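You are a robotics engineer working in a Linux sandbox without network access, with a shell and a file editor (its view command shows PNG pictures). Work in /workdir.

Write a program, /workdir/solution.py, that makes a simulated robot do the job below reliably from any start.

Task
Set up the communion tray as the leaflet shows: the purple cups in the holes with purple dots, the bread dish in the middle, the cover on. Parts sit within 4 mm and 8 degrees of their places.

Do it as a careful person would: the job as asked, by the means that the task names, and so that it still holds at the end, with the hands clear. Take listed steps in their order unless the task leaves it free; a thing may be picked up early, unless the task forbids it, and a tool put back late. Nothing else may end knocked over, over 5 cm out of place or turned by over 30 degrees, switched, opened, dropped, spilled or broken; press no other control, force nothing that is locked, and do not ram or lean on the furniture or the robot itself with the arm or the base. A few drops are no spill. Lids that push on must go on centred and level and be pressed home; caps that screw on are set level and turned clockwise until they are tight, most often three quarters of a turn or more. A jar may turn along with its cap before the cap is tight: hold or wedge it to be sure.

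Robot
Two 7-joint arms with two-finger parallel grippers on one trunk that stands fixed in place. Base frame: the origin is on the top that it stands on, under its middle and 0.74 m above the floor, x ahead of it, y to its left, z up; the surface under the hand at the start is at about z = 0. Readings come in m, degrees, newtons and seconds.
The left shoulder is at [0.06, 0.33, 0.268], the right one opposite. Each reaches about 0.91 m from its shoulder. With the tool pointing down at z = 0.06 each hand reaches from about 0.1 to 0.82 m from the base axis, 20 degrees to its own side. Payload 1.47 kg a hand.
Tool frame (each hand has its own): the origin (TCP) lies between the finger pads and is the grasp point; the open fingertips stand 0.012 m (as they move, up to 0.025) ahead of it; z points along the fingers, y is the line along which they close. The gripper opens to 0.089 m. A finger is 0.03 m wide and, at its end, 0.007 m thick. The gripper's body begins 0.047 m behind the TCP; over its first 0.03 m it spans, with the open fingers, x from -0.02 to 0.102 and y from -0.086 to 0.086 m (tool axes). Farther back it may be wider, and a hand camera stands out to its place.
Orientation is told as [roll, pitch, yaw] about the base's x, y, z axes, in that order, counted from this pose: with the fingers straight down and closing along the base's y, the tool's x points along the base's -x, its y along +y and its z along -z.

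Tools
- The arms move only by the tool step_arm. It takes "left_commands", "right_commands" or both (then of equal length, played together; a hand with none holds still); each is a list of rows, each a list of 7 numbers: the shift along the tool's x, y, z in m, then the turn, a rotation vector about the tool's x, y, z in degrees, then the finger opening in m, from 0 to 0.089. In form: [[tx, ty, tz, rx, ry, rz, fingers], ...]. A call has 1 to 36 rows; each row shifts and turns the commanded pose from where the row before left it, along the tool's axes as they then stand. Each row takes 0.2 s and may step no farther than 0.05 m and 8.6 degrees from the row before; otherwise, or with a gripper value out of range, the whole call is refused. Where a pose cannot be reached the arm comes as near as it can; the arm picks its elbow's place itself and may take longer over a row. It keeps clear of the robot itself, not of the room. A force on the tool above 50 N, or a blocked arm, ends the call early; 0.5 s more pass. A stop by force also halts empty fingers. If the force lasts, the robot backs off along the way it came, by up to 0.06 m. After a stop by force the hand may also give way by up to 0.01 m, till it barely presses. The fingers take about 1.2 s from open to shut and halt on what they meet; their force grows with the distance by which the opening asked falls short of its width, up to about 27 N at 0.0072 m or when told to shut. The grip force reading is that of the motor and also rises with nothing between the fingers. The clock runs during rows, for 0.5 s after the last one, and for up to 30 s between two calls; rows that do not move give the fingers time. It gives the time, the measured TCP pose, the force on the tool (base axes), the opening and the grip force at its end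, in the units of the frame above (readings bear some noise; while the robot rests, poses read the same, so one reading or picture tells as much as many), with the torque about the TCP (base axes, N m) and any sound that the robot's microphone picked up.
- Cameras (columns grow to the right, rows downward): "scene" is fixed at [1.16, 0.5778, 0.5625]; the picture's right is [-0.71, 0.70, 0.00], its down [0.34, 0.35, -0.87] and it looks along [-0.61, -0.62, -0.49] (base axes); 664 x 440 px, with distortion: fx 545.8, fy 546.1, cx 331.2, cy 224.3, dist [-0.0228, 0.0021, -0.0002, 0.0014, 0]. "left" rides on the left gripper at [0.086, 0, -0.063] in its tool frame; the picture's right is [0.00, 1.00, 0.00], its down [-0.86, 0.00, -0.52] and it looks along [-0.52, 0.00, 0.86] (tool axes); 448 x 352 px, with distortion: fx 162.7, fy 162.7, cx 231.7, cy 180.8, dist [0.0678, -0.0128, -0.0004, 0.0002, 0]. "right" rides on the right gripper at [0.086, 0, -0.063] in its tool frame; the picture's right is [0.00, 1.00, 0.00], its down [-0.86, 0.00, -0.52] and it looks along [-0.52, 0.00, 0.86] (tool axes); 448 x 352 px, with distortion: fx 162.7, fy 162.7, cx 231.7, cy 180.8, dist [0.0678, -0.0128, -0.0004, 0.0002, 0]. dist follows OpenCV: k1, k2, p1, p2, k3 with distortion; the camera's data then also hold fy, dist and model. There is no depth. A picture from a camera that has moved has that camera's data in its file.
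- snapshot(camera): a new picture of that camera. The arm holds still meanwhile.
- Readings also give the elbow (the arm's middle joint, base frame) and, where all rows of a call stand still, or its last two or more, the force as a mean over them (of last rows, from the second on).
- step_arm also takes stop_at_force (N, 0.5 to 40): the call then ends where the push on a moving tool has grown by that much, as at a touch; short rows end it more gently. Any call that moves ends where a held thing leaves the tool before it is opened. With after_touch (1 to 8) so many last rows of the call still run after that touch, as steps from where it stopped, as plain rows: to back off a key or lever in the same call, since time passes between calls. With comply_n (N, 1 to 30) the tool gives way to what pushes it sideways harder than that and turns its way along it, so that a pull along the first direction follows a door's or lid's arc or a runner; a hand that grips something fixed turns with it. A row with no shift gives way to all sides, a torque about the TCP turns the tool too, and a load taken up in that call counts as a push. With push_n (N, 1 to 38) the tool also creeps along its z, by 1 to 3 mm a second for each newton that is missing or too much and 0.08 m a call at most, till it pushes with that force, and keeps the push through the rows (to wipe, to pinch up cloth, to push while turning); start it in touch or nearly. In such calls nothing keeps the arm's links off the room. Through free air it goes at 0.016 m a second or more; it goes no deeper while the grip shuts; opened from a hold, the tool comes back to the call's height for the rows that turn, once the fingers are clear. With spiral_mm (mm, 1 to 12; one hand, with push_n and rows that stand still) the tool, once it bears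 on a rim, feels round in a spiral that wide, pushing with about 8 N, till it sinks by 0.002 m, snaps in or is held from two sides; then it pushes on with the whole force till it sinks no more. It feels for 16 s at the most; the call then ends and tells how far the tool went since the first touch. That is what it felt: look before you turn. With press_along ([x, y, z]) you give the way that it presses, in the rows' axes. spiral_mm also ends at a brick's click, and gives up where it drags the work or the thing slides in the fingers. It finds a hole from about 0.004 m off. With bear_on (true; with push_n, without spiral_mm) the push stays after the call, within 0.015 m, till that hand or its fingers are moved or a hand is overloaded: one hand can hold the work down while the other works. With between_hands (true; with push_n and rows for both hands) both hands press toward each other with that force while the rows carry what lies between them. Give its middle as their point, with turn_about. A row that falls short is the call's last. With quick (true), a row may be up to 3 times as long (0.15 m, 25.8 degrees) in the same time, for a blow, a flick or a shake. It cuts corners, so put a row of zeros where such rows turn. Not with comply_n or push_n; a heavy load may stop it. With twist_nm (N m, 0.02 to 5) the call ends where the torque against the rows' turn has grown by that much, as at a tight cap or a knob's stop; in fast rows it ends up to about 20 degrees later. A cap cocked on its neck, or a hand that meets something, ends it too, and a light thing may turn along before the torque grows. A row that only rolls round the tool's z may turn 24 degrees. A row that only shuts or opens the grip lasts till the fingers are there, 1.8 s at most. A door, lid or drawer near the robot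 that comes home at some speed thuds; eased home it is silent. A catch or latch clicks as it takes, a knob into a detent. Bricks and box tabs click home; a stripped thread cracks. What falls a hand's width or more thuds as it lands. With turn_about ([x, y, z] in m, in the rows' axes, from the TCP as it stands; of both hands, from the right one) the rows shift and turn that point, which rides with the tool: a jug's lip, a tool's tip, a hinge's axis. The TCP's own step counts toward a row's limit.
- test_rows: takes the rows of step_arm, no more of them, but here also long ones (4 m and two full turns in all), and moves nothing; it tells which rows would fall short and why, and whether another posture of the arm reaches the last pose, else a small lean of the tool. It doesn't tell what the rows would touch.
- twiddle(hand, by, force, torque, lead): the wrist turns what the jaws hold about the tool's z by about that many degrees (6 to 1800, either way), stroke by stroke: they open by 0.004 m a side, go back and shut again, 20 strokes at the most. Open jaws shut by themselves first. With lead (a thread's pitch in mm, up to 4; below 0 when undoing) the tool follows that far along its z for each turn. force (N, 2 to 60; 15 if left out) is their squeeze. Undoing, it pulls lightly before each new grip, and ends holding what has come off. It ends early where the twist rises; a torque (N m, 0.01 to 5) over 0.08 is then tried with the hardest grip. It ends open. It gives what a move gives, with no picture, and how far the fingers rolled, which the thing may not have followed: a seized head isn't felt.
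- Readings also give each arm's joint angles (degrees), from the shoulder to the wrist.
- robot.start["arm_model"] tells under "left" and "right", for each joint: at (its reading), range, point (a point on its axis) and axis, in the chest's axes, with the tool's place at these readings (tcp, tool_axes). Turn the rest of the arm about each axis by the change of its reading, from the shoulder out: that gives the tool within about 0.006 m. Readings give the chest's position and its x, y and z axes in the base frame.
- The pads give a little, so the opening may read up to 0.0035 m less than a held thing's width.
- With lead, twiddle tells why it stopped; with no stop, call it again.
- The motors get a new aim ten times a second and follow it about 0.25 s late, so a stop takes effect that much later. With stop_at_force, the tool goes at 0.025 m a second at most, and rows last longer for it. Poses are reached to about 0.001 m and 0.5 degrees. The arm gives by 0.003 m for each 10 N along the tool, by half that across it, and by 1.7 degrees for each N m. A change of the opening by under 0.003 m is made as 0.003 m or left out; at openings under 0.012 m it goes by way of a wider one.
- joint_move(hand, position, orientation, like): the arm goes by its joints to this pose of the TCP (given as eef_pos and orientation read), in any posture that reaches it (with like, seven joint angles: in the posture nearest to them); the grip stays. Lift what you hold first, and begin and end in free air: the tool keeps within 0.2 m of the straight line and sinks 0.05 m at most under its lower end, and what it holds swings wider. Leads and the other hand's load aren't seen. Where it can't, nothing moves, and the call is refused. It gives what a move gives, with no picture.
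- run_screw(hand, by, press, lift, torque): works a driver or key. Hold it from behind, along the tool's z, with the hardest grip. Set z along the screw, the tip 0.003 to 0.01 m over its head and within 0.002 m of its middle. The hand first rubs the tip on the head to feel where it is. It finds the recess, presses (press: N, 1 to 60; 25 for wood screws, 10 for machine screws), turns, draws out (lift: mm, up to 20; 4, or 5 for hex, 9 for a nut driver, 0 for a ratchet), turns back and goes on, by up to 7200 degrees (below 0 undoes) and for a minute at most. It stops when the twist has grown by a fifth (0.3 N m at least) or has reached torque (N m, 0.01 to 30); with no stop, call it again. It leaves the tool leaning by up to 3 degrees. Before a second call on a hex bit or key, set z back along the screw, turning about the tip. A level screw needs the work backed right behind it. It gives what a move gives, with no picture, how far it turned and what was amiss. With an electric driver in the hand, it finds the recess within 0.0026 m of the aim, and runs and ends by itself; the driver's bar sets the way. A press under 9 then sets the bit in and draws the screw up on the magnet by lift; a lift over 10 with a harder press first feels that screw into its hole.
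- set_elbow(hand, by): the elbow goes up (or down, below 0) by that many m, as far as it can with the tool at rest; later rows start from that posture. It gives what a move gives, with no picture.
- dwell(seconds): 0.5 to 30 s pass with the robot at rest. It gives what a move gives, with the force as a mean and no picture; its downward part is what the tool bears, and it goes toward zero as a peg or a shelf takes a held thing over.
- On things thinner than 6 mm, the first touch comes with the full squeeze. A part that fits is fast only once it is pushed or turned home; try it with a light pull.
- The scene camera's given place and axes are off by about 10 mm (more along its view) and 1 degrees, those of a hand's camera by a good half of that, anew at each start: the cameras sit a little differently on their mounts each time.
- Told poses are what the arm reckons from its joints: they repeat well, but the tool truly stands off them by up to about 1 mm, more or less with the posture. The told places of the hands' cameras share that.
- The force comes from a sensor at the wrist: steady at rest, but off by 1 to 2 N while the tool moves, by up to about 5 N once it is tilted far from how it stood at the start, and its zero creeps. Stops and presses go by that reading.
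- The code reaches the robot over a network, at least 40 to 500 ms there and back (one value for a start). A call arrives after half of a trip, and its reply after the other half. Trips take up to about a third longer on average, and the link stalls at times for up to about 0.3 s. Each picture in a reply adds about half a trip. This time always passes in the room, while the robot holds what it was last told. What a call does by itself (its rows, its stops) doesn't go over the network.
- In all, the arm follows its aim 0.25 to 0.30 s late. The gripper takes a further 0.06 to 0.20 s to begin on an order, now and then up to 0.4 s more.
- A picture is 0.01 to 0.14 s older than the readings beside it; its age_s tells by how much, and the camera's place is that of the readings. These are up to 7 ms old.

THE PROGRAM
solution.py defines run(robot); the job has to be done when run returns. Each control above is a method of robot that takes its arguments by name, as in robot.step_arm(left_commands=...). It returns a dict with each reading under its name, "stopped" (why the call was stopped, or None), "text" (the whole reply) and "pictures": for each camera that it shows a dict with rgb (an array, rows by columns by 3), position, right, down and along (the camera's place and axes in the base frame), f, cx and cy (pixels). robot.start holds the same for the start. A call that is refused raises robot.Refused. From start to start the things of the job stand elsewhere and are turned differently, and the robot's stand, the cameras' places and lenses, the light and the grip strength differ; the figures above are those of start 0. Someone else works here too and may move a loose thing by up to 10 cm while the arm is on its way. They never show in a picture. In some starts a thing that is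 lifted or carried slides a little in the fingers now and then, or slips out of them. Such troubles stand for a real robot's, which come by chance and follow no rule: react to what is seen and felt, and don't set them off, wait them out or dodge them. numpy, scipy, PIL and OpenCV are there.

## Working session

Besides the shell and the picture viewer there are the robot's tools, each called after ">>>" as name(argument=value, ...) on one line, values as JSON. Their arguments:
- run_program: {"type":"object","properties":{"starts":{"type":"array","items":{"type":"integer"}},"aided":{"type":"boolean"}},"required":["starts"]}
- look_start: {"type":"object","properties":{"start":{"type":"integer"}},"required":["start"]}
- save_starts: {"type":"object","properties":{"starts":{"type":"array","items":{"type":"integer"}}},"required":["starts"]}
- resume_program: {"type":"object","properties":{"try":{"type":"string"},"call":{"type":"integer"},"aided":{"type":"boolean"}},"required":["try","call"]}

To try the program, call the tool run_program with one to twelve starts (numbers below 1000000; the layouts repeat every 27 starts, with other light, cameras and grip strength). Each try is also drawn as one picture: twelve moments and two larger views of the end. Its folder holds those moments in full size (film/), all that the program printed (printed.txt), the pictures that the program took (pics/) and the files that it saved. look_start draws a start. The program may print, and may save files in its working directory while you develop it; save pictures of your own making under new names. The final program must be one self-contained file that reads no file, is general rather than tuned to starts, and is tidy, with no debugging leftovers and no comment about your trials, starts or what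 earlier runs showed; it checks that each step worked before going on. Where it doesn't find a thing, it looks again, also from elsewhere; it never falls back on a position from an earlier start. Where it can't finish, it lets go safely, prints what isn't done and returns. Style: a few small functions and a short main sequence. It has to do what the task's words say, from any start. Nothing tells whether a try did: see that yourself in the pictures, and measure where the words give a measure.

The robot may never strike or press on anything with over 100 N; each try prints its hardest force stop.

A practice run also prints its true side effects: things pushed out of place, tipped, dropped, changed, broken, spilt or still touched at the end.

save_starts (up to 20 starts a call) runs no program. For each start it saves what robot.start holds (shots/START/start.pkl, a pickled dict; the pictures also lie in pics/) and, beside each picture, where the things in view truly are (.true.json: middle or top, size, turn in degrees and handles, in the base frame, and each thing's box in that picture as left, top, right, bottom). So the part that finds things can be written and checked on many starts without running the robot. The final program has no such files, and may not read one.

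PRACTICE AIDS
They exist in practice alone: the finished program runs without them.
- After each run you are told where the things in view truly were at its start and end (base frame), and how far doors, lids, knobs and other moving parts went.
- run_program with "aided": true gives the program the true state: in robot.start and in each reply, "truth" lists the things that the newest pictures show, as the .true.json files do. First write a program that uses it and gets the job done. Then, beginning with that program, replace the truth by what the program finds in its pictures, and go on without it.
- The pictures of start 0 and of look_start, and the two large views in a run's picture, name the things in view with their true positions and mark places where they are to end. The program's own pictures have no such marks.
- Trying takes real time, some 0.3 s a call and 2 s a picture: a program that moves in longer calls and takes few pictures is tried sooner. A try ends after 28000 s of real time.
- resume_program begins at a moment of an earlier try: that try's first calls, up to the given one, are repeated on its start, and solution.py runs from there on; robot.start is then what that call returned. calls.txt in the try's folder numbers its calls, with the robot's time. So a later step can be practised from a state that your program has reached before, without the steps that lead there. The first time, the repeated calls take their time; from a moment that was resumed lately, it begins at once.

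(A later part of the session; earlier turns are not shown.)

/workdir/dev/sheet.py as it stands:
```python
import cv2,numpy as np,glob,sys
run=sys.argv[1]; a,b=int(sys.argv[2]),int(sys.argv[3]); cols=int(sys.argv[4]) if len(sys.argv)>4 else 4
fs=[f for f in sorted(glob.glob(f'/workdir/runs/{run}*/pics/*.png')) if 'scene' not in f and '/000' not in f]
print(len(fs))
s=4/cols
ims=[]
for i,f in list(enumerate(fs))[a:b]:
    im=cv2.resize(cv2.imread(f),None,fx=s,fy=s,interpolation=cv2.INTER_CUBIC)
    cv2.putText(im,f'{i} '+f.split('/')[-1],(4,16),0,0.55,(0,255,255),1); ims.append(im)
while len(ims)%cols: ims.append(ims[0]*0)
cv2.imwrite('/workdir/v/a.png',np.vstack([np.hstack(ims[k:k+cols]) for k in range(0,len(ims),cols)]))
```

>>> run_program(starts=[0,4,13,19], aided=true)

```text
start 0: the program ran to its end; ended at 82 s after 58 calls; force stops 0; side effects: none; picture: runs/007_start0/film.png
truly, at the start (base frame, m): communion tray middle [0.52, -0.025, 0.014], turned 172.0 degrees; cup insert middle [0.442, -0.394, 0.015], turned -49.0 degrees; communion cup middle [0.668, -0.259, 0.025], turned 90.0 degrees; communion cup middle [0.668, -0.192, 0.025], turned 90.0 degrees; communion cup middle [0.677, -0.345, 0.025], turned 89.0 degrees; communion cup middle [0.604, -0.325, 0.025], turned 90.0 degrees; communion cup middle [0.604, -0.192, 0.025], turned 90.0 degrees; communion cup middle [0.604, -0.259, 0.025], turned 90.0 degrees; communion cup middle [0.654, 0.314, 0.025], turned -92.0 degrees; communion cup middle [0.665, 0.138, 0.025], turned 90.0 degrees; communion cup middle [0.731, 0.223, 0.012], turned 84.0 degrees; communion cup middle [0.601, 0.138, 0.025], turned 90.0 degrees; communion cup middle [0.601, 0.205, 0.025], turned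 90.0 degrees; communion cup middle [0.601, 0.271, 0.025], turned 90.0 degrees; bread dish middle [0.669, -0.439, 0.02], turned -75.0 degrees; tray cover middle [0.462, 0.238, 0.058], turned 90.0 degrees
truly, at the end (base frame, m): communion tray middle [0.52, -0.025, 0.014], turned 172.0 degrees; cup insert middle [0.442, -0.394, 0.015], turned -49.0 degrees; communion cup middle [0.668, -0.259, 0.025], turned 90.0 degrees; communion cup middle [0.668, -0.192, 0.025], turned 90.0 degrees; communion cup middle [0.677, -0.345, 0.025], turned 89.0 degrees; communion cup middle [0.604, -0.325, 0.025], turned 90.0 degrees; communion cup middle [0.604, -0.192, 0.025], turned 90.0 degrees; communion cup middle [0.604, -0.259, 0.025], turned 90.0 degrees; communion cup middle [0.654, 0.314, 0.025], turned -92.0 degrees; communion cup middle [0.665, 0.138, 0.025], turned 90.0 degrees; communion cup middle [0.731, 0.223, 0.012], turned 84.0 degrees; communion cup middle [0.601, 0.138, 0.025], turned 90.0 degrees; communion cup middle [0.601, 0.205, 0.025], turned 90.0 degrees; communion cup middle [0.601, 0.271, 0.025], turned 90.0 degrees; bread dish middle [0.669, -0.439, 0.02], turned -75.0 degrees; tray cover middle [0.462, 0.238, 0.058], turned 90.0 degrees
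.4, 16.4] 
r 19.6 [ 0.35  -0.2    0.197] -180 err [-0.4 -0.1  0.1] [26.2, -28.5, -1.9, 148.9, -0.9, 59.4, 24.9] 
r 21.3 [ 0.374 -0.355  0.136] -210 err [-1.   0.5 -0.2] [2.5, -32.9, -4.7, 167.0, -17.1, 33.8, 41.3] 
r 23.8 [ 0.433 -0.399  0.149] -150 err [-0.4  0.1 -0. ] [12.2, -2.0, -17.9, 131.4, -10.2, 63.4, -29.9] 
r 26.4 [ 0.442 -0.48   0.119] -90 err [-0.1  0.1 -0.6] [-0.5, 5.9, -29.6, 129.6, 24.0, 58.2, -135.4] 
r 28.8 [ 0.476 -0.423  0.112] -40 err [-0.3  0.8 -0.4] [8.1, 2.0, -20.6, 135.7, 1.1, 42.4, -153.4] 
r 30.9 [ 0.669 -0.509  0.107] -90 err [0.1 0.2 0.3] [1.9, 41.8, -25.5, 81.3, 19.2, 61.2, -117.1] 
r 32.5 [ 0.669 -0.548  0.087] -90 err [-0.5  0.1 -0.5] [-20.0, 55.6, -14.1, 58.0, 33.4, 82.3, -128.5] 
r 35.7 [ 0.562 -0.458  0.087] -170 err [-0.1  0.7 -0.8] [10.9, 14.5, -24.2, 132.6, 55.6, 18.0, -72.4] 
r 39.1 [ 0.42  -0.025  0.151] -180 err [-0.6  0.5 -0.3] [47.8, 5.9, -7.6, 123.3, 1.1, 51.0, 39.4] 
r 42.3 [ 0.52  -0.095  0.151] -90 err [ 0.3  0.4 -0.5] [36.9, 14.1, -10.5, 112.7, 3.2, 53.7, -65.1] 
r 44.8 [ 0.52  -0.095  0.25 ] -150 err [ 0.1  0.4 -0.5] [40.6, 8.5, -14.5, 103.3, 2.2, 68.5, -4.4] 
r 48.0 [ 0.45 -0.42  0.27] -150 err [0.  1.2 0. ] [26.5, -18.4, -34.9, 125.1, -11.0, 70.4, -33.2] 
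l 53.7 [0.35  0.42  0.197] 180 err [-1.   0.2 -0.2] [4.7, -33.7, -20.2, 150.9, -12.6, 61.9, -6.4] 
l 55.1 [0.5   0.42  0.197] 180 err [ 0.4  0.1 -1.5] [10.7, -1.7, -22.1, 124.2, -0.9, 57.7, -11.0] 
l 56.6 [0.65  0.42  0.197] 180 err [-0.2  0.1  0. ] [6.7, 27.4, -19.5, 86.9, 9.4, 67.5, -14.6] 
l 58.5 [0.65  0.2   0.197] 180 err [-0.2  0.5 -0.2] [24.5, 28.4, -15.6, 84.9, 7.7, 67.9, 7.7] 
l 60.8 [0.5   0.2   0.197] 180 err [ 0.   0.  -0.3] [30.9, -0.1, -14.4, 122.4, -0.1, 57.8, 16.4] 
l 62.3 [0.35  0.2   0.197] 180 err [-0.5  0.5 -0.4] [33.5, -28.8, -8.7, 149.0, -5.0, 59.5, 28.2] 
l 64.2 [0.392 0.238 0.195] 180 err [-0.5 -0.3 -0.5] [30.6, -22.9, -14.1, 144.5, -6.4, 58.0, 20.9] 
l 67.3 [0.443 0.346 0.153] 100 err [-0.2  0.2 -0.6] [50.0, -20.6, -60.7, 143.0, 3.0, 47.1, -91.1] 
l 71.3 [0.378 0.168 0.153] 220 err [-0.6 -0.3 -0.9] [15.4, -20.2, 20.9, 152.2, -18.3, 43.0, 88.5] 
l 74.0 [0.378 0.168 0.25 ] 150 err [-0.6 -1.  -0.1] [33.1, -22.8, -5.2, 135.6, -2.2, 67.1, -1.2] 
l 76.0 [0.45 0.42 0.27] 150 err [ 0.9 -0.8  0.3] [21.6, -17.2, -30.8, 125.0, -9.2, 70.2, -35.0] 
r 78.5 [ 0.4  -0.66  0.3 ] -90 err [-0.3  1.3 -0.3] [41.0, -9.2, -80.2, 106.3, -9.2, 75.6, -126.9] 
l 82.3 [ 0.45  -0.025  0.151] 180 err [-0.1  1.   0.3] [40.4, 15.2, 2.0, 110.8, -0.6, 53.9, 42.6]

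start 4: the program ran to its end; ended at 90 s after 58 calls; force stops 0; side effects: none; picture: runs/007_start4/film.png
truly, at the start (base frame, m): communion tray middle [0.513, -0.028, 0.014], turned 81.0 degrees; cup insert middle [0.425, -0.294, 0.015], turned -5.0 degrees; communion cup middle [0.673, -0.432, 0.025], turned -153.0 degrees; communion cup middle [0.68, -0.233, 0.025], turned 123.0 degrees; communion cup middle [0.662, -0.309, 0.025], turned -141.0 degrees; communion cup middle [0.6, -0.366, 0.025], turned 158.0 degrees; communion cup middle [0.681, -0.367, 0.025], turned 14.0 degrees; communion cup middle [0.601, -0.265, 0.025], turned 90.0 degrees; communion cup middle [0.675, 0.235, 0.025], turned 35.0 degrees; communion cup middle [0.659, 0.154, 0.025], turned 165.0 degrees; communion cup middle [0.629, 0.337, 0.025], turned 175.0 degrees; communion cup middle [0.592, 0.145, 0.025], turned 87.0 degrees; communion cup middle [0.596, 0.212, 0.025], turned 87.0 degrees; communion cup middle [0.6, 0.278, 0.025], turned 87.0 degrees; bread dish middle [0.597, -0.445, 0.02], turned 110.0 degrees; tray cover middle [0.46, 0.253, 0.058], turned 87.0 degrees
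truly, at the end (base frame, m): communion tray middle [0.513, -0.028, 0.014], turned 81.0 degrees; cup insert middle [0.425, -0.294, 0.015], turned -5.0 degrees; communion cup middle [0.673, -0.432, 0.025], turned -153.0 degrees; communion cup middle [0.68, -0.233, 0.025], turned 123.0 degrees; communion cup middle [0.662, -0.309, 0.025], turned -141.0 degrees; communion cup middle [0.6, -0.366, 0.025], turned 158.0 degrees; communion cup middle [0.681, -0.367, 0.025], turned 14.0 degrees; communion cup middle [0.601, -0.265, 0.025], turned 90.0 degrees; communion cup middle [0.675, 0.235, 0.025], turned 35.0 degrees; communion cup middle [0.659, 0.154, 0.025], turned 165.0 degrees; communion cup middle [0.629, 0.337, 0.025], turned 175.0 degrees; communion cup middle [0.592, 0.145, 0.025], turned 87.0 degrees; communion cup middle [0.596, 0.212, 0.025], turned 87.0 degrees; communion cup middle [0.6, 0.278, 0.025], turned 87.0 degrees; bread dish middle [0.597, -0.445, 0.02], turned 110.0 degrees; tray cover middle [0.46, 0.253, 0.058], turned 87.0 degrees
 57.5, 16.2] 
r 20.2 [ 0.35  -0.2    0.197] -180 err [-0.1 -0.5 -0.9] [31.3, -28.7, -6.7, 149.2, -3.8, 59.1, 27.1] 
r 22.1 [ 0.357 -0.255  0.136] -210 err [-0.1 -0.5 -0.7] [17.6, -32.2, 2.3, 165.7, -16.5, 38.0, 62.0] 
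r 24.8 [ 0.416 -0.299  0.149] -150 err [ 0.5  0.2 -0.5] [25.2, -4.7, -16.8, 134.1, -7.5, 64.6, -17.3] 
r 27.7 [ 0.425 -0.38   0.119] -90 err [ 0.4 -0.4 -0.2] [22.0, -6.4, -39.0, 142.6, 19.9, 50.0, -120.7] 
r 30.9 [ 0.459 -0.323  0.112] -40 err [-0.7 -0.3 -0.6] [29.3, -3.2, -28.3, 141.3, -2.3, 41.6, -137.1] 
r 33.2 [ 0.597 -0.515  0.107] -90 err [-0.8 -0.5 -1.6] [12.5, 31.5, -36.9, 102.1, 23.1, 54.1, -124.2] 
r 34.8 [ 0.597 -0.554  0.087] -90 err [ 0.   0.7 -0.6] [-12.1, 43.1, -25.9, 82.6, 39.2, 77.1, -139.6] 
r 38.2 [ 0.49  -0.464  0.087] -170 err [-0.8 -0.4 -0.7] [19.7, 3.9, -35.1, 145.8, 58.1, 14.8, -79.5] 
r 42.2 [ 0.413 -0.028  0.151] -180 err [-0.1 -0.9 -1.2] [29.4, 4.5, 11.3, 125.3, -1.4, 50.2, 41.5] 
r 45.8 [ 0.513 -0.098  0.151] -90 err [-0.4 -1.4 -1. ] [20.3, 12.2, 7.1, 115.3, -1.9, 52.6, -61.6] 
r 49.2 [ 0.513 -0.098  0.25 ] -150 err [-0.6  0.1 -1.5] [23.7, 6.6, 3.6, 105.6, -0.4, 67.8, -2.5] 
r 51.7 [ 0.45 -0.42  0.27] -150 err [-1.2 -0.6 -0.4] [5.5, -15.6, -16.8, 125.5, -4.6, 69.5, -39.1] 
l 56.5 [0.35  0.42  0.197] 180 err [ 0.1 -0.2 -0.6] [-9.6, -31.7, -6.9, 151.1, -4.3, 60.5, -13.2] 
l 58.3 [0.5   0.42  0.197] 180 err [ 0.1  0.  -0.8] [-6.2, -1.8, -5.3, 124.4, -0.4, 57.5, -11.2] 
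l 60.8 [0.65  0.42  0.197] 180 err [-0.6  0.5 -0.5] [-5.5, 26.0, -4.0, 87.5, 1.7, 66.7, -9.7] 
l 63.6 [0.65  0.2   0.197] 180 err [-0.2  0.1  0. ] [11.1, 27.6, 1.7, 84.9, -0.9, 67.6, 12.9] 
l 65.3 [0.5   0.2   0.197] 180 err [-0.8 -0.2 -0.6] [13.0, -0.3, 3.5, 122.7, -0.1, 57.4, 16.5] 
l 67.8 [0.35  0.2   0.197] 180 err [ 0.5 -0.6 -0.6] [16.6, -28.2, 7.1, 148.6, 3.8, 59.5, 20.8] 
l 69.8 [0.39  0.253 0.195] 180 err [-0.3 -1.1 -0.7] [12.2, -23.4, 1.0, 145.5, 0.5, 57.9, 12.9] 
l 73.0 [0.441 0.361 0.153] 100 err [-0.1 -1.  -0.6] [23.9, -12.0, -37.4, 142.0, 16.9, 50.0, -103.9] 
l 78.2 [0.376 0.183 0.153] 220 err [-0.2 -0.8 -0.4] [-0.8, -26.0, 35.7, 154.6, -6.5, 41.0, 77.5] 
l 81.1 [0.376 0.183 0.25 ] 150 err [ 0.3 -0.6  0.1] [17.5, -24.6, 6.5, 137.0, 3.0, 67.4, -7.8] 
l 84.0 [0.45 0.42 0.27] 150 err [ 0.4 -0.7 -0.8] [5.1, -15.3, -16.2, 125.3, -4.4, 69.5, -39.0] 
r 86.5 [ 0.4  -0.66  0.3 ] -90 err [-0.8  0.1 -0.7] [-0.4, -1.6, -43.2, 106.5, -1.1, 74.7, -133.4] 
l 89.5 [ 0.443 -0.028  0.151] 180 err [-0.4 -1.6 -0. ] [28.0, 15.7, 16.4, 111.0, -5.3, 54.1, 46.9]

start 13: the program ran to its end; ended at 85 s after 58 calls; force stops 0; side effects: none; picture: runs/007_start13/film.png
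truly, at the start (base frame, m): communion tray middle [0.467, -0.009, 0.014], turned 90.0 degrees; cup insert middle [0.434, -0.327, 0.015], turned 80.0 degrees; communion cup middle [0.733, -0.217, 0.012], turned -79.0 degrees; communion cup middle [0.659, -0.336, 0.025], turned -28.0 degrees; communion cup middle [0.729, -0.402, 0.012], turned 64.0 degrees; communion cup middle [0.601, -0.331, 0.025], turned 90.0 degrees; communion cup middle [0.601, -0.198, 0.025], turned 90.0 degrees; communion cup middle [0.601, -0.265, 0.025], turned 90.0 degrees; communion cup middle [0.721, 0.328, 0.013], turned 100.0 degrees; communion cup middle [0.681, 0.36, 0.025], turned 176.0 degrees; communion cup middle [0.675, 0.2, 0.025], turned -68.0 degrees; communion cup middle [0.614, 0.164, 0.025], turned 96.0 degrees; communion cup middle [0.608, 0.23, 0.025], turned 96.0 degrees; communion cup middle [0.598, 0.328, 0.025], turned -48.0 degrees; bread dish middle [0.671, -0.463, 0.016], turned -6.0 degrees; tray cover middle [0.441, 0.284, 0.058], turned 5.0 degrees
truly, at the end (base frame, m): communion tray middle [0.467, -0.009, 0.014], turned 90.0 degrees; cup insert middle [0.434, -0.327, 0.015], turned 80.0 degrees; communion cup middle [0.733, -0.217, 0.012], turned -79.0 degrees; communion cup middle [0.659, -0.336, 0.025], turned -28.0 degrees; communion cup middle [0.729, -0.402, 0.012], turned 64.0 degrees; communion cup middle [0.601, -0.331, 0.025], turned 90.0 degrees; communion cup middle [0.601, -0.198, 0.025], turned 90.0 degrees; communion cup middle [0.601, -0.265, 0.025], turned 90.0 degrees; communion cup middle [0.721, 0.328, 0.013], turned 100.0 degrees; communion cup middle [0.681, 0.36, 0.025], turned 176.0 degrees; communion cup middle [0.675,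 0.2, 0.025], turned -68.0 degrees; communion cup middle [0.614, 0.164, 0.025], turned 96.0 degrees; communion cup middle [0.608, 0.23, 0.025], turned 96.0 degrees; communion cup middle [0.598, 0.328, 0.025], turned -48.0 degrees; bread dish middle [0.671, -0.463, 0.016], turned -6.0 degrees; tray cover middle [0.441, 0.284, 0.058], turned 5.0 degrees
65.5, -28.5, 39.1, 63.7] 
r 25.0 [ 0.425 -0.332  0.149] -150 err [-0.1 -0.  -0. ] [40.4, -4.4, -36.3, 132.9, -10.1, 64.7, -20.0] 
r 27.7 [ 0.434 -0.413  0.119] -90 err [-0.5  0.   0.3] [42.9, -3.8, -64.1, 138.4, 19.3, 52.1, -123.8] 
r 30.1 [ 0.468 -0.356  0.112] -40 err [ 0.3  0.1 -0.4] [49.2, -1.6, -52.7, 139.1, -2.3, 42.0, -141.7] 
r 32.4 [ 0.671 -0.533  0.103] -90 err [-0.5 -0.7 -1.3] [11.7, 51.3, -46.2, 76.7, 37.5, 67.9, -127.6] 
r 34.1 [ 0.671 -0.572  0.083] -90 err [-0.9 -0.7 -0.5] [-15.8, 63.6, -31.9, 48.5, 48.1, 90.6, -132.6] 
r 37.3 [ 0.564 -0.482  0.083] -170 err [-1.   0.4 -1. ] [32.3, 23.5, -50.7, 128.7, 70.4, 29.0, -83.9] 
r 40.2 [ 0.367 -0.009  0.151] -180 err [  56.1 -133.9  -19.7] [128.8, 35.6, -102.0, 141.5, 45.4, 48.7, -7.4] stopped in row 11 (right hand): the arm was blocked (upper arm on something outside); the commanded pose is now the measured one
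r 43.6 [ 0.467 -0.079  0.151] -90 err [  57.8 -130.7   -7.7] [84.9, 11.4, -71.4, 129.2, 16.0, 40.7, -89.3] 
r 46.1 [ 0.467 -0.079  0.25 ] -150 err [  45.3 -132.5   -8.3] [115.4, 23.6, -108.3, 122.2, 26.2, 60.4, -37.1] 
r 48.6 [ 0.45 -0.42  0.27] -150 err [  55.6 -134.2  -16.2] [97.3, -0.6, -125.7, 113.8, 4.8, 60.2, -62.9] 
l 53.4 [0.35  0.42  0.197] 180 err [-0.6  0.6 -1.2] [13.1, -35.6, -27.7, 150.6, -17.9, 63.0, -1.5] 
l 55.7 [0.5   0.42  0.197] 180 err [-1.9  0.2 -0.2] [21.4, -2.6, -32.7, 124.7, -1.9, 57.5, -10.2] 
l 57.3 [0.65  0.42  0.197] 180 err [-1.4  0.1 -2. ] [13.8, 28.8, -28.8, 87.2, 14.2, 68.0, -17.4] 
l 60.0 [0.65  0.2   0.197] 180 err [-1.   0.2 -1.7] [31.2, 29.6, -24.5, 85.0, 12.5, 68.3, 4.9] 
l 62.4 [0.5   0.2   0.197] 180 err [-0.2 -0.3 -1.7] [40.7, 0.0, -24.1, 122.4, -0.1, 57.7, 16.5] 
l 64.0 [0.35  0.2   0.197] 180 err [-0.6  0.3 -1.9] [43.2, -29.7, -17.6, 149.0, -10.2, 59.9, 32.9] 
l 65.4 [0.371 0.284 0.195] 180 err [-0.1  0.3 -1.3] [37.5, -32.2, -26.9, 149.2, -15.9, 61.2, 22.1] 
l 68.6 [0.422 0.392 0.153] 100 err [-0.2  0.1 -1. ] [57.7, -42.7, -74.1, 142.6, -25.9, 54.9, -75.5] 
l 72.8 [0.357 0.214 0.153] 220 err [-0.6  0.3 -1.3] [25.8, -28.7, 6.1, 159.8, -23.6, 44.8, 87.4] 
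l 75.6 [0.357 0.214 0.25 ] 150 err [ 0.6 -0.2 -1.4] [45.7, -32.5, -20.5, 141.3, -11.6, 70.2, 2.0] 
l 78.2 [0.45 0.42 0.27] 150 err [ 0.3 -1.1 -1.1] [39.4, -21.7, -45.4, 124.8, -16.4, 71.8, -28.7] 
r 80.6 [ 0.4  -0.66  0.3 ] -90 err [  61.6 -135.5  -25.8] [94.8, -32.9, -131.4, 76.5, -18.8, 76.3, -131.0] 
l 84.6 [ 0.397 -0.009  0.151] 180 err [-1.  -0.4 -1.9] [55.0, 7.0, -10.0, 122.3, 1.6, 50.9, 43.8]

start 19: the program ran to its end; ended at 87 s after 58 calls; force stops 0; side effects: none; picture: runs/007_start19/film.png
truly, at the start (base frame, m): communion tray middle [0.546, -0.032, 0.014], turned 79.0 degrees; cup insert middle [0.421, -0.387, 0.015], turned -96.0 degrees; communion cup middle [0.507, -0.233, 0.025], turned -180.0 degrees; communion cup middle [0.665, -0.198, 0.025], turned 90.0 degrees; communion cup middle [0.599, -0.46, 0.013], turned 32.0 degrees; communion cup middle [0.569, -0.339, 0.025], turned 9.0 degrees; communion cup middle [0.601, -0.198, 0.025], turned 90.0 degrees; communion cup middle [0.601, -0.265, 0.025], turned 90.0 degrees; communion cup middle [0.665, 0.271, 0.025], turned 90.0 degrees; communion cup middle [0.592, 0.149, 0.025], turned -124.0 degrees; communion cup middle [0.665, 0.205, 0.025], turned 90.0 degrees; communion cup middle [0.671, 0.351, 0.025], turned 122.0 degrees; communion cup middle [0.611, 0.227, 0.025], turned 165.0 degrees; communion cup middle [0.604, 0.312, 0.025], turned 153.0 degrees; bread dish middle [0.636, -0.446, 0.02], turned -167.0 degrees; tray cover middle [0.44, 0.233, 0.058], turned -175.0 degrees
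truly, at the end (base frame, m): communion tray middle [0.546, -0.032, 0.014], turned 79.0 degrees; cup insert middle [0.421, -0.387, 0.015], turned -96.0 degrees; communion cup middle [0.507, -0.233, 0.025], turned -180.0 degrees; communion cup middle [0.665, -0.198, 0.025], turned 90.0 degrees; communion cup middle [0.599, -0.46, 0.013], turned 32.0 degrees; communion cup middle [0.569, -0.339, 0.025], turned 9.0 degrees; communion cup middle [0.601, -0.198, 0.025], turned 90.0 degrees; communion cup middle [0.601, -0.265, 0.025], turned 90.0 degrees; communion cup middle [0.665, 0.271, 0.025], turned 90.0 degrees; communion cup middle [0.592, 0.149, 0.025], turned -124.0 degrees; communion cup middle [0.665, 0.205, 0.025], turned 90.0 degrees; communion cup middle [0.671, 0.351, 0.025], turned 122.0 degrees; communion cup middle [0.611, 0.227, 0.025], turned 165.0 degrees; communion cup middle [0.604, 0.312, 0.025], turned 153.0 degrees; bread dish middle [0.636, -0.446, 0.02], turned -167.0 degrees; tray cover middle [0.44, 0.233, 0.058], turned -175.0 degrees
, 57.7, 16.4] 
r 20.4 [ 0.35  -0.2    0.197] -180 err [-0.3 -0.9 -0.3] [31.8, -28.8, -7.0, 149.1, -4.3, 59.5, 27.5] 
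r 22.1 [ 0.353 -0.348  0.136] -210 err [ 0.1 -0.1 -0.1] [8.2, -39.1, -10.0, 170.1, -22.2, 37.4, 46.1] 
r 24.7 [ 0.412 -0.392  0.149] -150 err [ 1.1 -0.1 -0.5] [22.0, -6.2, -26.6, 135.4, -12.6, 63.5, -27.2] 
r 27.3 [ 0.421 -0.473  0.119] -90 err [ 0.3 -0.2 -0.6] [15.7, 2.0, -46.1, 134.3, 22.5, 56.8, -135.2] 
r 29.6 [ 0.455 -0.416  0.112] -40 err [ 0.3  0.1 -0.7] [23.4, -2.1, -35.7, 140.0, -1.8, 41.8, -150.9] 
r 32.4 [ 0.636 -0.516  0.107] -90 err [-0.3  0.  -0.5] [12.4, 40.1, -39.3, 90.2, 27.9, 60.3, -124.6] 
r 34.6 [ 0.636 -0.555  0.087] -90 err [-0.4  0.7 -1.2] [-12.8, 51.1, -26.8, 69.4, 41.8, 82.1, -136.5] 
r 38.4 [ 0.529 -0.465  0.087] -170 err [ 0.   0.7 -0.7] [26.4, 12.0, -41.3, 137.7, 62.2, 19.6, -79.8] 
r 41.5 [ 0.446 -0.032  0.151] -180 err [-0.3  0.2 -1.2] [62.4, 9.4, -25.4, 120.1, 4.9, 51.5, 34.3] 
r 45.5 [ 0.546 -0.102  0.151] -90 err [-0.4 -0.4 -0.5] [40.4, 17.9, -16.8, 108.1, 6.2, 55.1, -69.1] 
r 47.9 [ 0.546 -0.102  0.25 ] -150 err [-0.3 -0.5 -0.6] [47.9, 13.1, -25.5, 98.6, 6.0, 69.6, -8.9] 
r 51.1 [ 0.45 -0.42  0.27] -150 err [ 0.   0.5 -0.4] [34.2, -20.4, -41.4, 125.0, -14.0, 71.0, -30.8] 
l 56.6 [0.35  0.42  0.197] 180 err [0.1 0.4 0.2] [-9.5, -31.8, -7.2, 151.0, -4.4, 60.6, -13.5] 
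l 58.8 [0.5   0.42  0.197] 180 err [-1.3  0.3 -0.1] [-6.0, -2.2, -5.6, 124.8, -0.4, 57.4, -11.4] 
l 60.2 [0.65  0.42  0.197] 180 err [-1.   0.4  0.2] [-5.3, 26.0, -4.2, 87.3, 1.9, 66.8, -10.0] 
l 62.9 [0.65  0.2   0.197] 180 err [-0.4  0.7 -0.2] [11.3, 27.5, 1.4, 85.1, -0.8, 67.4, 12.8] 
l 65.1 [0.5   0.2   0.197] 180 err [-0.2 -0.4 -0.1] [13.3, -0.1, 3.3, 122.4, -0.1, 57.8, 16.5] 
l 66.5 [0.35  0.2   0.197] 180 err [-0.4 -0.2 -0.4] [16.9, -28.6, 6.9, 148.9, 3.6, 59.4, 21.0] 
l 68.1 [0.37  0.233 0.195] 180 err [-0.2 -1.  -0.4] [14.2, -26.5, 3.2, 147.8, 1.5, 58.7, 16.1] 
l 71.2 [0.421 0.341 0.153] 100 err [-0.1 -0.6 -0.4] [30.4, -19.3, -41.4, 147.1, 9.9, 47.8, -96.1] 
l 75.3 [0.356 0.163 0.153] 220 err [-0.7 -0.5 -0.4] [0.6, -28.1, 39.6, 154.6, -2.9, 43.4, 79.5] 
l 77.9 [0.356 0.163 0.25 ] 150 err [-0.1 -0.6  0.1] [19.3, -26.5, 9.0, 138.3, 4.0, 68.0, -4.3] 
l 79.9 [0.45 0.42 0.27] 150 err [0.  0.3 0.7] [5.7, -15.4, -16.9, 125.1, -4.6, 69.7, -39.1] 
r 83.0 [ 0.4  -0.66  0.3 ] -90 err [-0.1  0.1  0.1] [50.7, -24.5, -81.0, 105.2, -24.9, 79.9, -114.9] 
l 86.8 [ 0.476 -0.032  0.151] 180 err [-0.3 -0.   0.8] [29.4, 20.3, 13.0, 104.1, -5.2, 56.4, 44.6]
```

```bash
cd /workdir; ls runs; cat runs/$(ls runs | tail -1)/printed.txt; python3 dev/sheet.py 009 0 25 5
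```

```text
003_start13
004_start0
005_start0
006_start1
007_start0
007_start13
007_start19
007_start4
l 2.0 [0.45 0.42 0.27] 30 err [-0.6  0.1 -0.2] [21.9, -17.7, -31.2, 125.4, -9.4, 70.0, -154.6] 
r 4.3 [ 0.45 -0.42  0.27] -30 err [-0.4 -0.4 -0.3] [43.5, -23.9, -48.8, 124.8, -18.7, 72.4, -146.9] 
r 9.2 [ 0.35  -0.42   0.197] -180 err [-1.  -0.7 -0.4] [3.9, -33.6, -19.6, 151.0, -12.1, 61.6, -6.8] 
r 11.7 [ 0.5   -0.42   0.197] -180 err [-0.6 -0.8  0.2] [9.8, -2.2, -21.4, 124.6, -0.9, 57.4, -11.2] 
r 13.3 [ 0.65  -0.42   0.197] -180 err [-0.8 -0.4 -0.6] [6.1, 27.1, -18.8, 87.3, 9.2, 67.2, -14.6] 
r 16.1 [ 0.65  -0.2    0.197] -180 err [-0.4 -1.3 -0.7] [24.0, 28.2, -15.2, 85.2, 7.8, 67.6, 7.5] 
r 18.6 [ 0.5   -0.2    0.197] -180 err [-0.3  0.1 -0.8] [30.3, -0.2, -13.9, 122.6, 0.1, 57.5, 16.2] 
r 20.2 [ 0.35  -0.2    0.197] -180 err [-0.1 -0.5 -0.9] [31.3, -28.7, -6.7, 149.2, -3.8, 59.1, 27.1] 
r 22.1 [ 0.357 -0.255  0.136] -210 err [-0.1 -0.5 -0.7] [17.6, -32.2, 2.3, 165.7, -16.5, 38.0, 62.0] 
r 24.8 [ 0.416 -0.299  0.149] -150 err [ 0.5  0.2 -0.5] [25.2, -4.7, -16.8, 134.1, -7.5, 64.6, -17.3] 
r 27.7 [ 0.425 -0.38   0.119] -90 err [ 0.4 -0.4 -0.2] [22.0, -6.4, -39.0, 142.6, 19.9, 50.0, -120.7] 
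r 30.9 [ 0.459 -0.323  0.112] -40 err [-0.7 -0.3 -0.6] [29.3, -3.2, -28.3, 141.3, -2.3, 41.6, -137.1] 
r 33.2 [ 0.597 -0.515  0.107] -90 err [-0.8 -0.5 -1.6] [12.5, 31.5, -36.9, 102.1, 23.1, 54.1, -124.2] 
r 34.8 [ 0.597 -0.554  0.087] -90 err [ 0.   0.7 -0.6] [-12.1, 43.1, -25.9, 82.6, 39.2, 77.1, -139.6] 
r 38.2 [ 0.49  -0.464  0.087] -170 err [-0.8 -0.4 -0.7] [19.7, 3.9, -35.1, 145.8, 58.1, 14.8, -79.5] 
r 42.2 [ 0.413 -0.028  0.151] -180 err [-0.1 -0.9 -1.2] [29.4, 4.5, 11.3, 125.3, -1.4, 50.2, 41.5] 
r 45.8 [ 0.513 -0.098  0.151] -90 err [-0.4 -1.4 -1. ] [20.3, 12.2, 7.1, 115.3, -1.9, 52.6, -61.6] 
r 49.2 [ 0.513 -0.098  0.25 ] -150 err [-0.6  0.1 -1.5] [23.7, 6.6, 3.6, 105.6, -0.4, 67.8, -2.5] 
r 51.7 [ 0.45 -0.42  0.27] -150 err [-1.2 -0.6 -0.4] [5.5, -15.6, -16.8, 125.5, -4.6, 69.5, -39.1] 
l 56.5 [0.35  0.42  0.197] 180 err [ 0.1 -0.2 -0.6] [-9.6, -31.7, -6.9, 151.1, -4.3, 60.5, -13.2] 
l 58.3 [0.5   0.42  0.197] 180 err [ 0.1  0.  -0.8] [-6.2, -1.8, -5.3, 124.4, -0.4, 57.5, -11.2] 
l 60.8 [0.65  0.42  0.197] 180 err [-0.6  0.5 -0.5] [-5.5, 26.0, -4.0, 87.5, 1.7, 66.7, -9.7] 
l 63.6 [0.65  0.2   0.197] 180 err [-0.2  0.1  0. ] [11.1, 27.6, 1.7, 84.9, -0.9, 67.6, 12.9] 
l 65.3 [0.5   0.2   0.197] 180 err [-0.8 -0.2 -0.6] [13.0, -0.3, 3.5, 122.7, -0.1, 57.4, 16.5] 
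l 67.8 [0.35  0.2   0.197] 180 err [ 0.5 -0.6 -0.6] [16.6, -28.2, 7.1, 148.6, 3.8, 59.5, 20.8] 
l 69.8 [0.39  0.253 0.195] 180 err [-0.3 -1.1 -0.7] [12.2, -23.4, 1.0, 145.5, 0.5, 57.9, 12.9] 
l 73.0 [0.441 0.361 0.153] 100 err [-0.1 -1.  -0.6] [23.9, -12.0, -37.4, 142.0, 16.9, 50.0, -103.9] 
l 78.2 [0.376 0.183 0.153] 220 err [-0.2 -0.8 -0.4] [-0.8, -26.0, 35.7, 154.6, -6.5, 41.0, 77.5] 
l 81.1 [0.376 0.183 0.25 ] 150 err [ 0.3 -0.6  0.1] [17.5, -24.6, 6.5, 137.0, 3.0, 67.4, -7.8] 
l 84.0 [0.45 0.42 0.27] 150 err [ 0.4 -0.7 -0.8] [5.1, -15.3, -16.2, 125.3, -4.4, 69.5, -39.0] 
r 86.5 [ 0.4  -0.66  0.3 ] -90 err [-0.8  0.1 -0.7] [-0.4, -1.6, -43.2, 106.5, -1.1, 74.7, -133.4] 
l 89.5 [ 0.443 -0.028  0.151] 180 err [-0.4 -1.6 -0. ] [28.0, 15.7, 16.4, 111.0, -5.3, 54.1, 46.9] 
0Traceback (most recent call last):
  File "/workdir/dev/sheet.py", line 11, in <module>
    cv2.imwrite('/workdir/v/a.png',np.vstack([np.hstack(ims[k:k+cols]) for k in range(0,len(ims),cols)]))
                                   ~~~~~~~~~^^^^^^^^^^^^^^^^^^^^^^^^^^^^^^^^^^^^^^^^^^^^^^^^^^^^^^^^^^^^
    return _nx.concatenate(arrs, 0, dtype=dtype, casting=casting)
           ~~~~~~~~~~~~~~~^^^^^^^^^^^^^^^^^^^^^^^^^^^^^^^^^^^^^^^
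ValueError: need at least one array to concatenate
```

View /workdir/v/a.png

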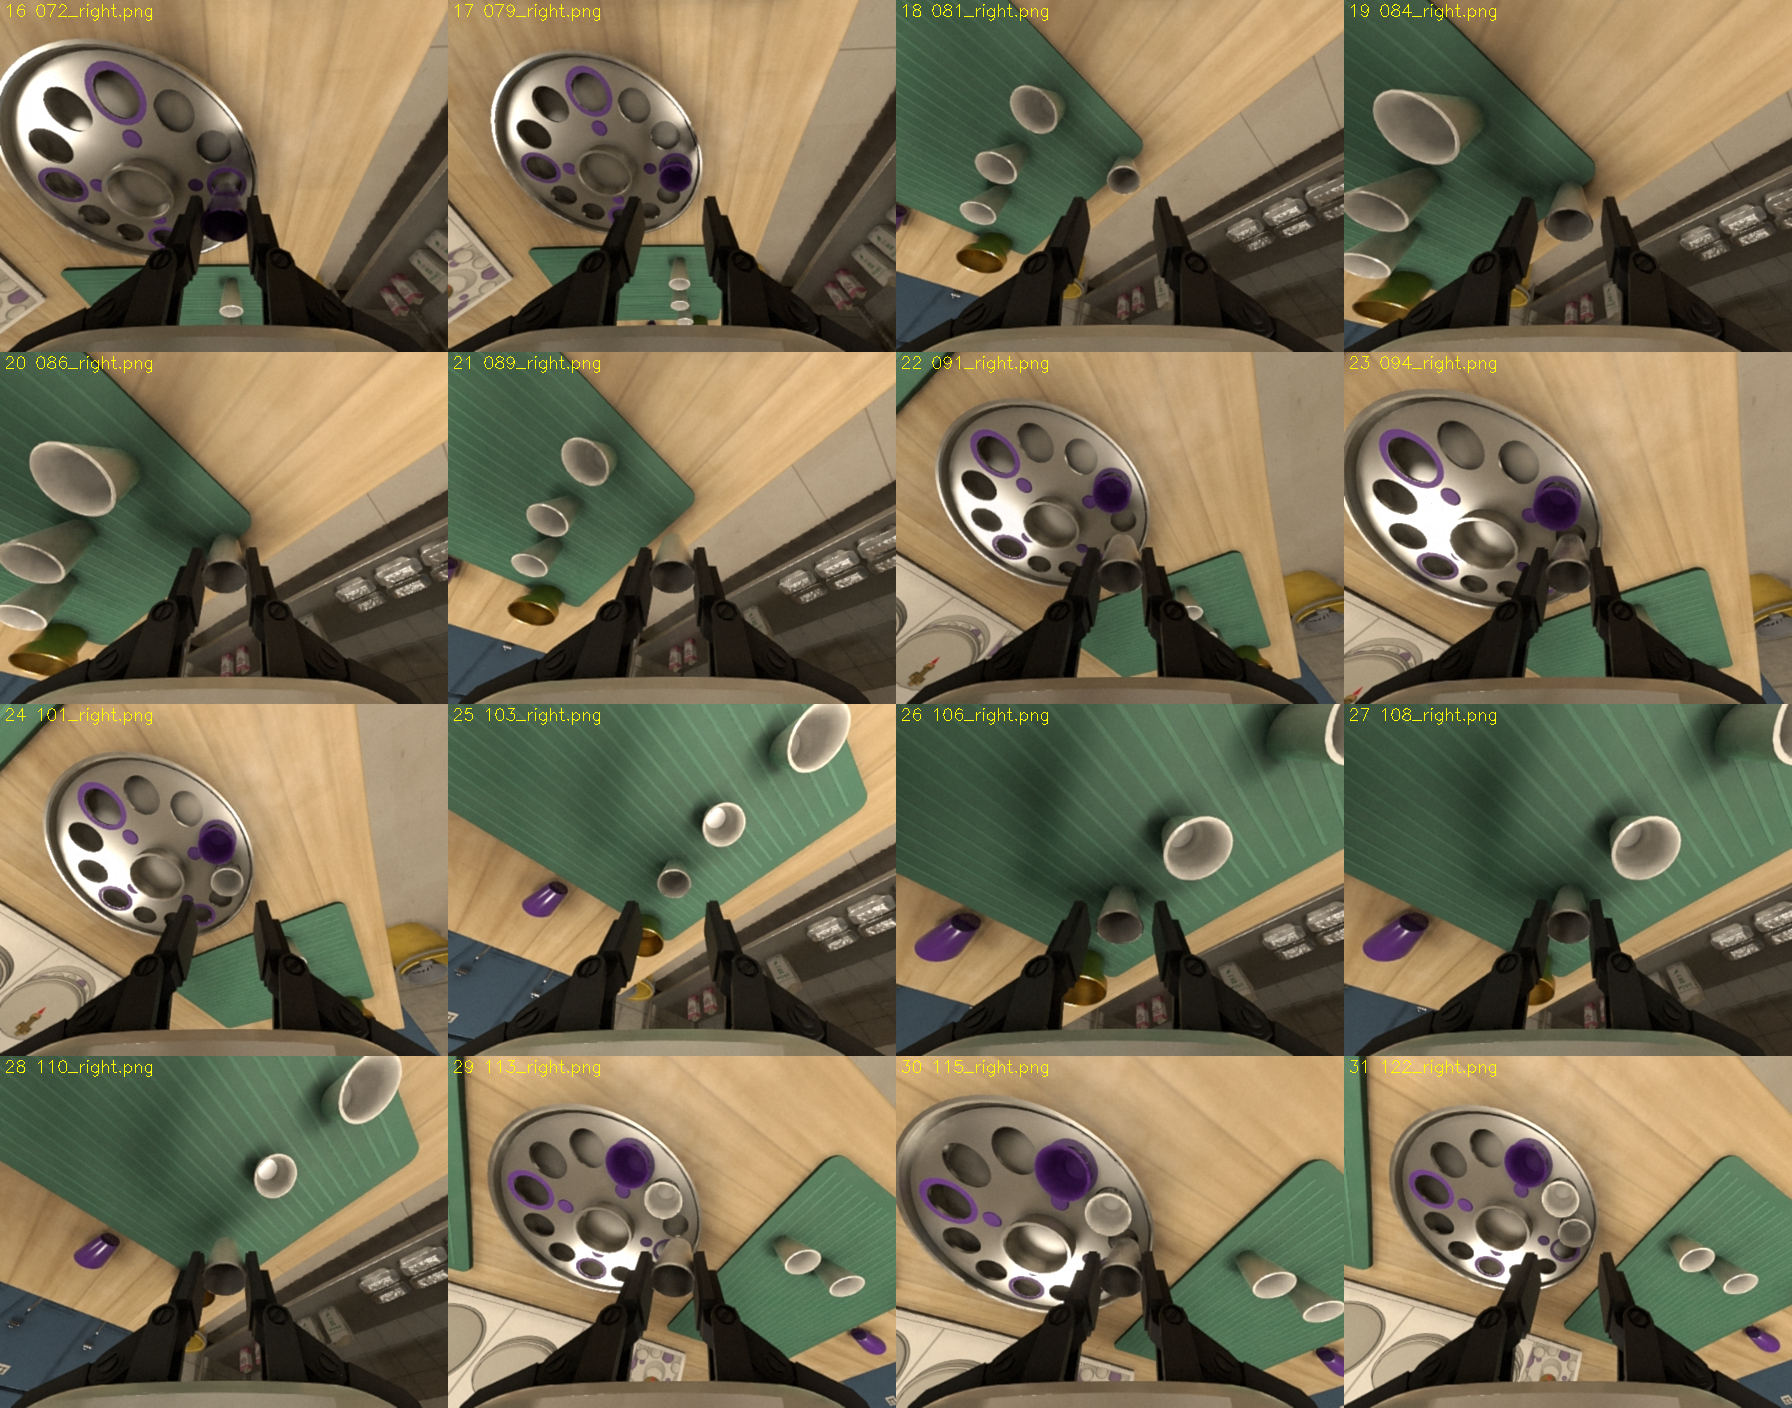

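```bash
cd /workdir; ls runs/007_start13/film; python3 dev/sheet.py 007_start4 0 25 5; python3 -c "
import cv2,glob,numpy as np
fs=sorted(glob.glob('runs/007_start13/film/*'))
cv2.imwrite('v/b.png',np.vstack([np.hstack([cv2.imread(f) for f in fs[4:6]]),np.hstack([cv2.imread(f) for f in fs[6:8]])]))"
```

```text
00_0s.png
01_8s.png
02_22s.png
03_28s.png
04_34s.png
05_46s.png
06_53s.png
07_65s.png
08_73s.png
09_78s.png
10_85s.png
11_85s.png
25
```

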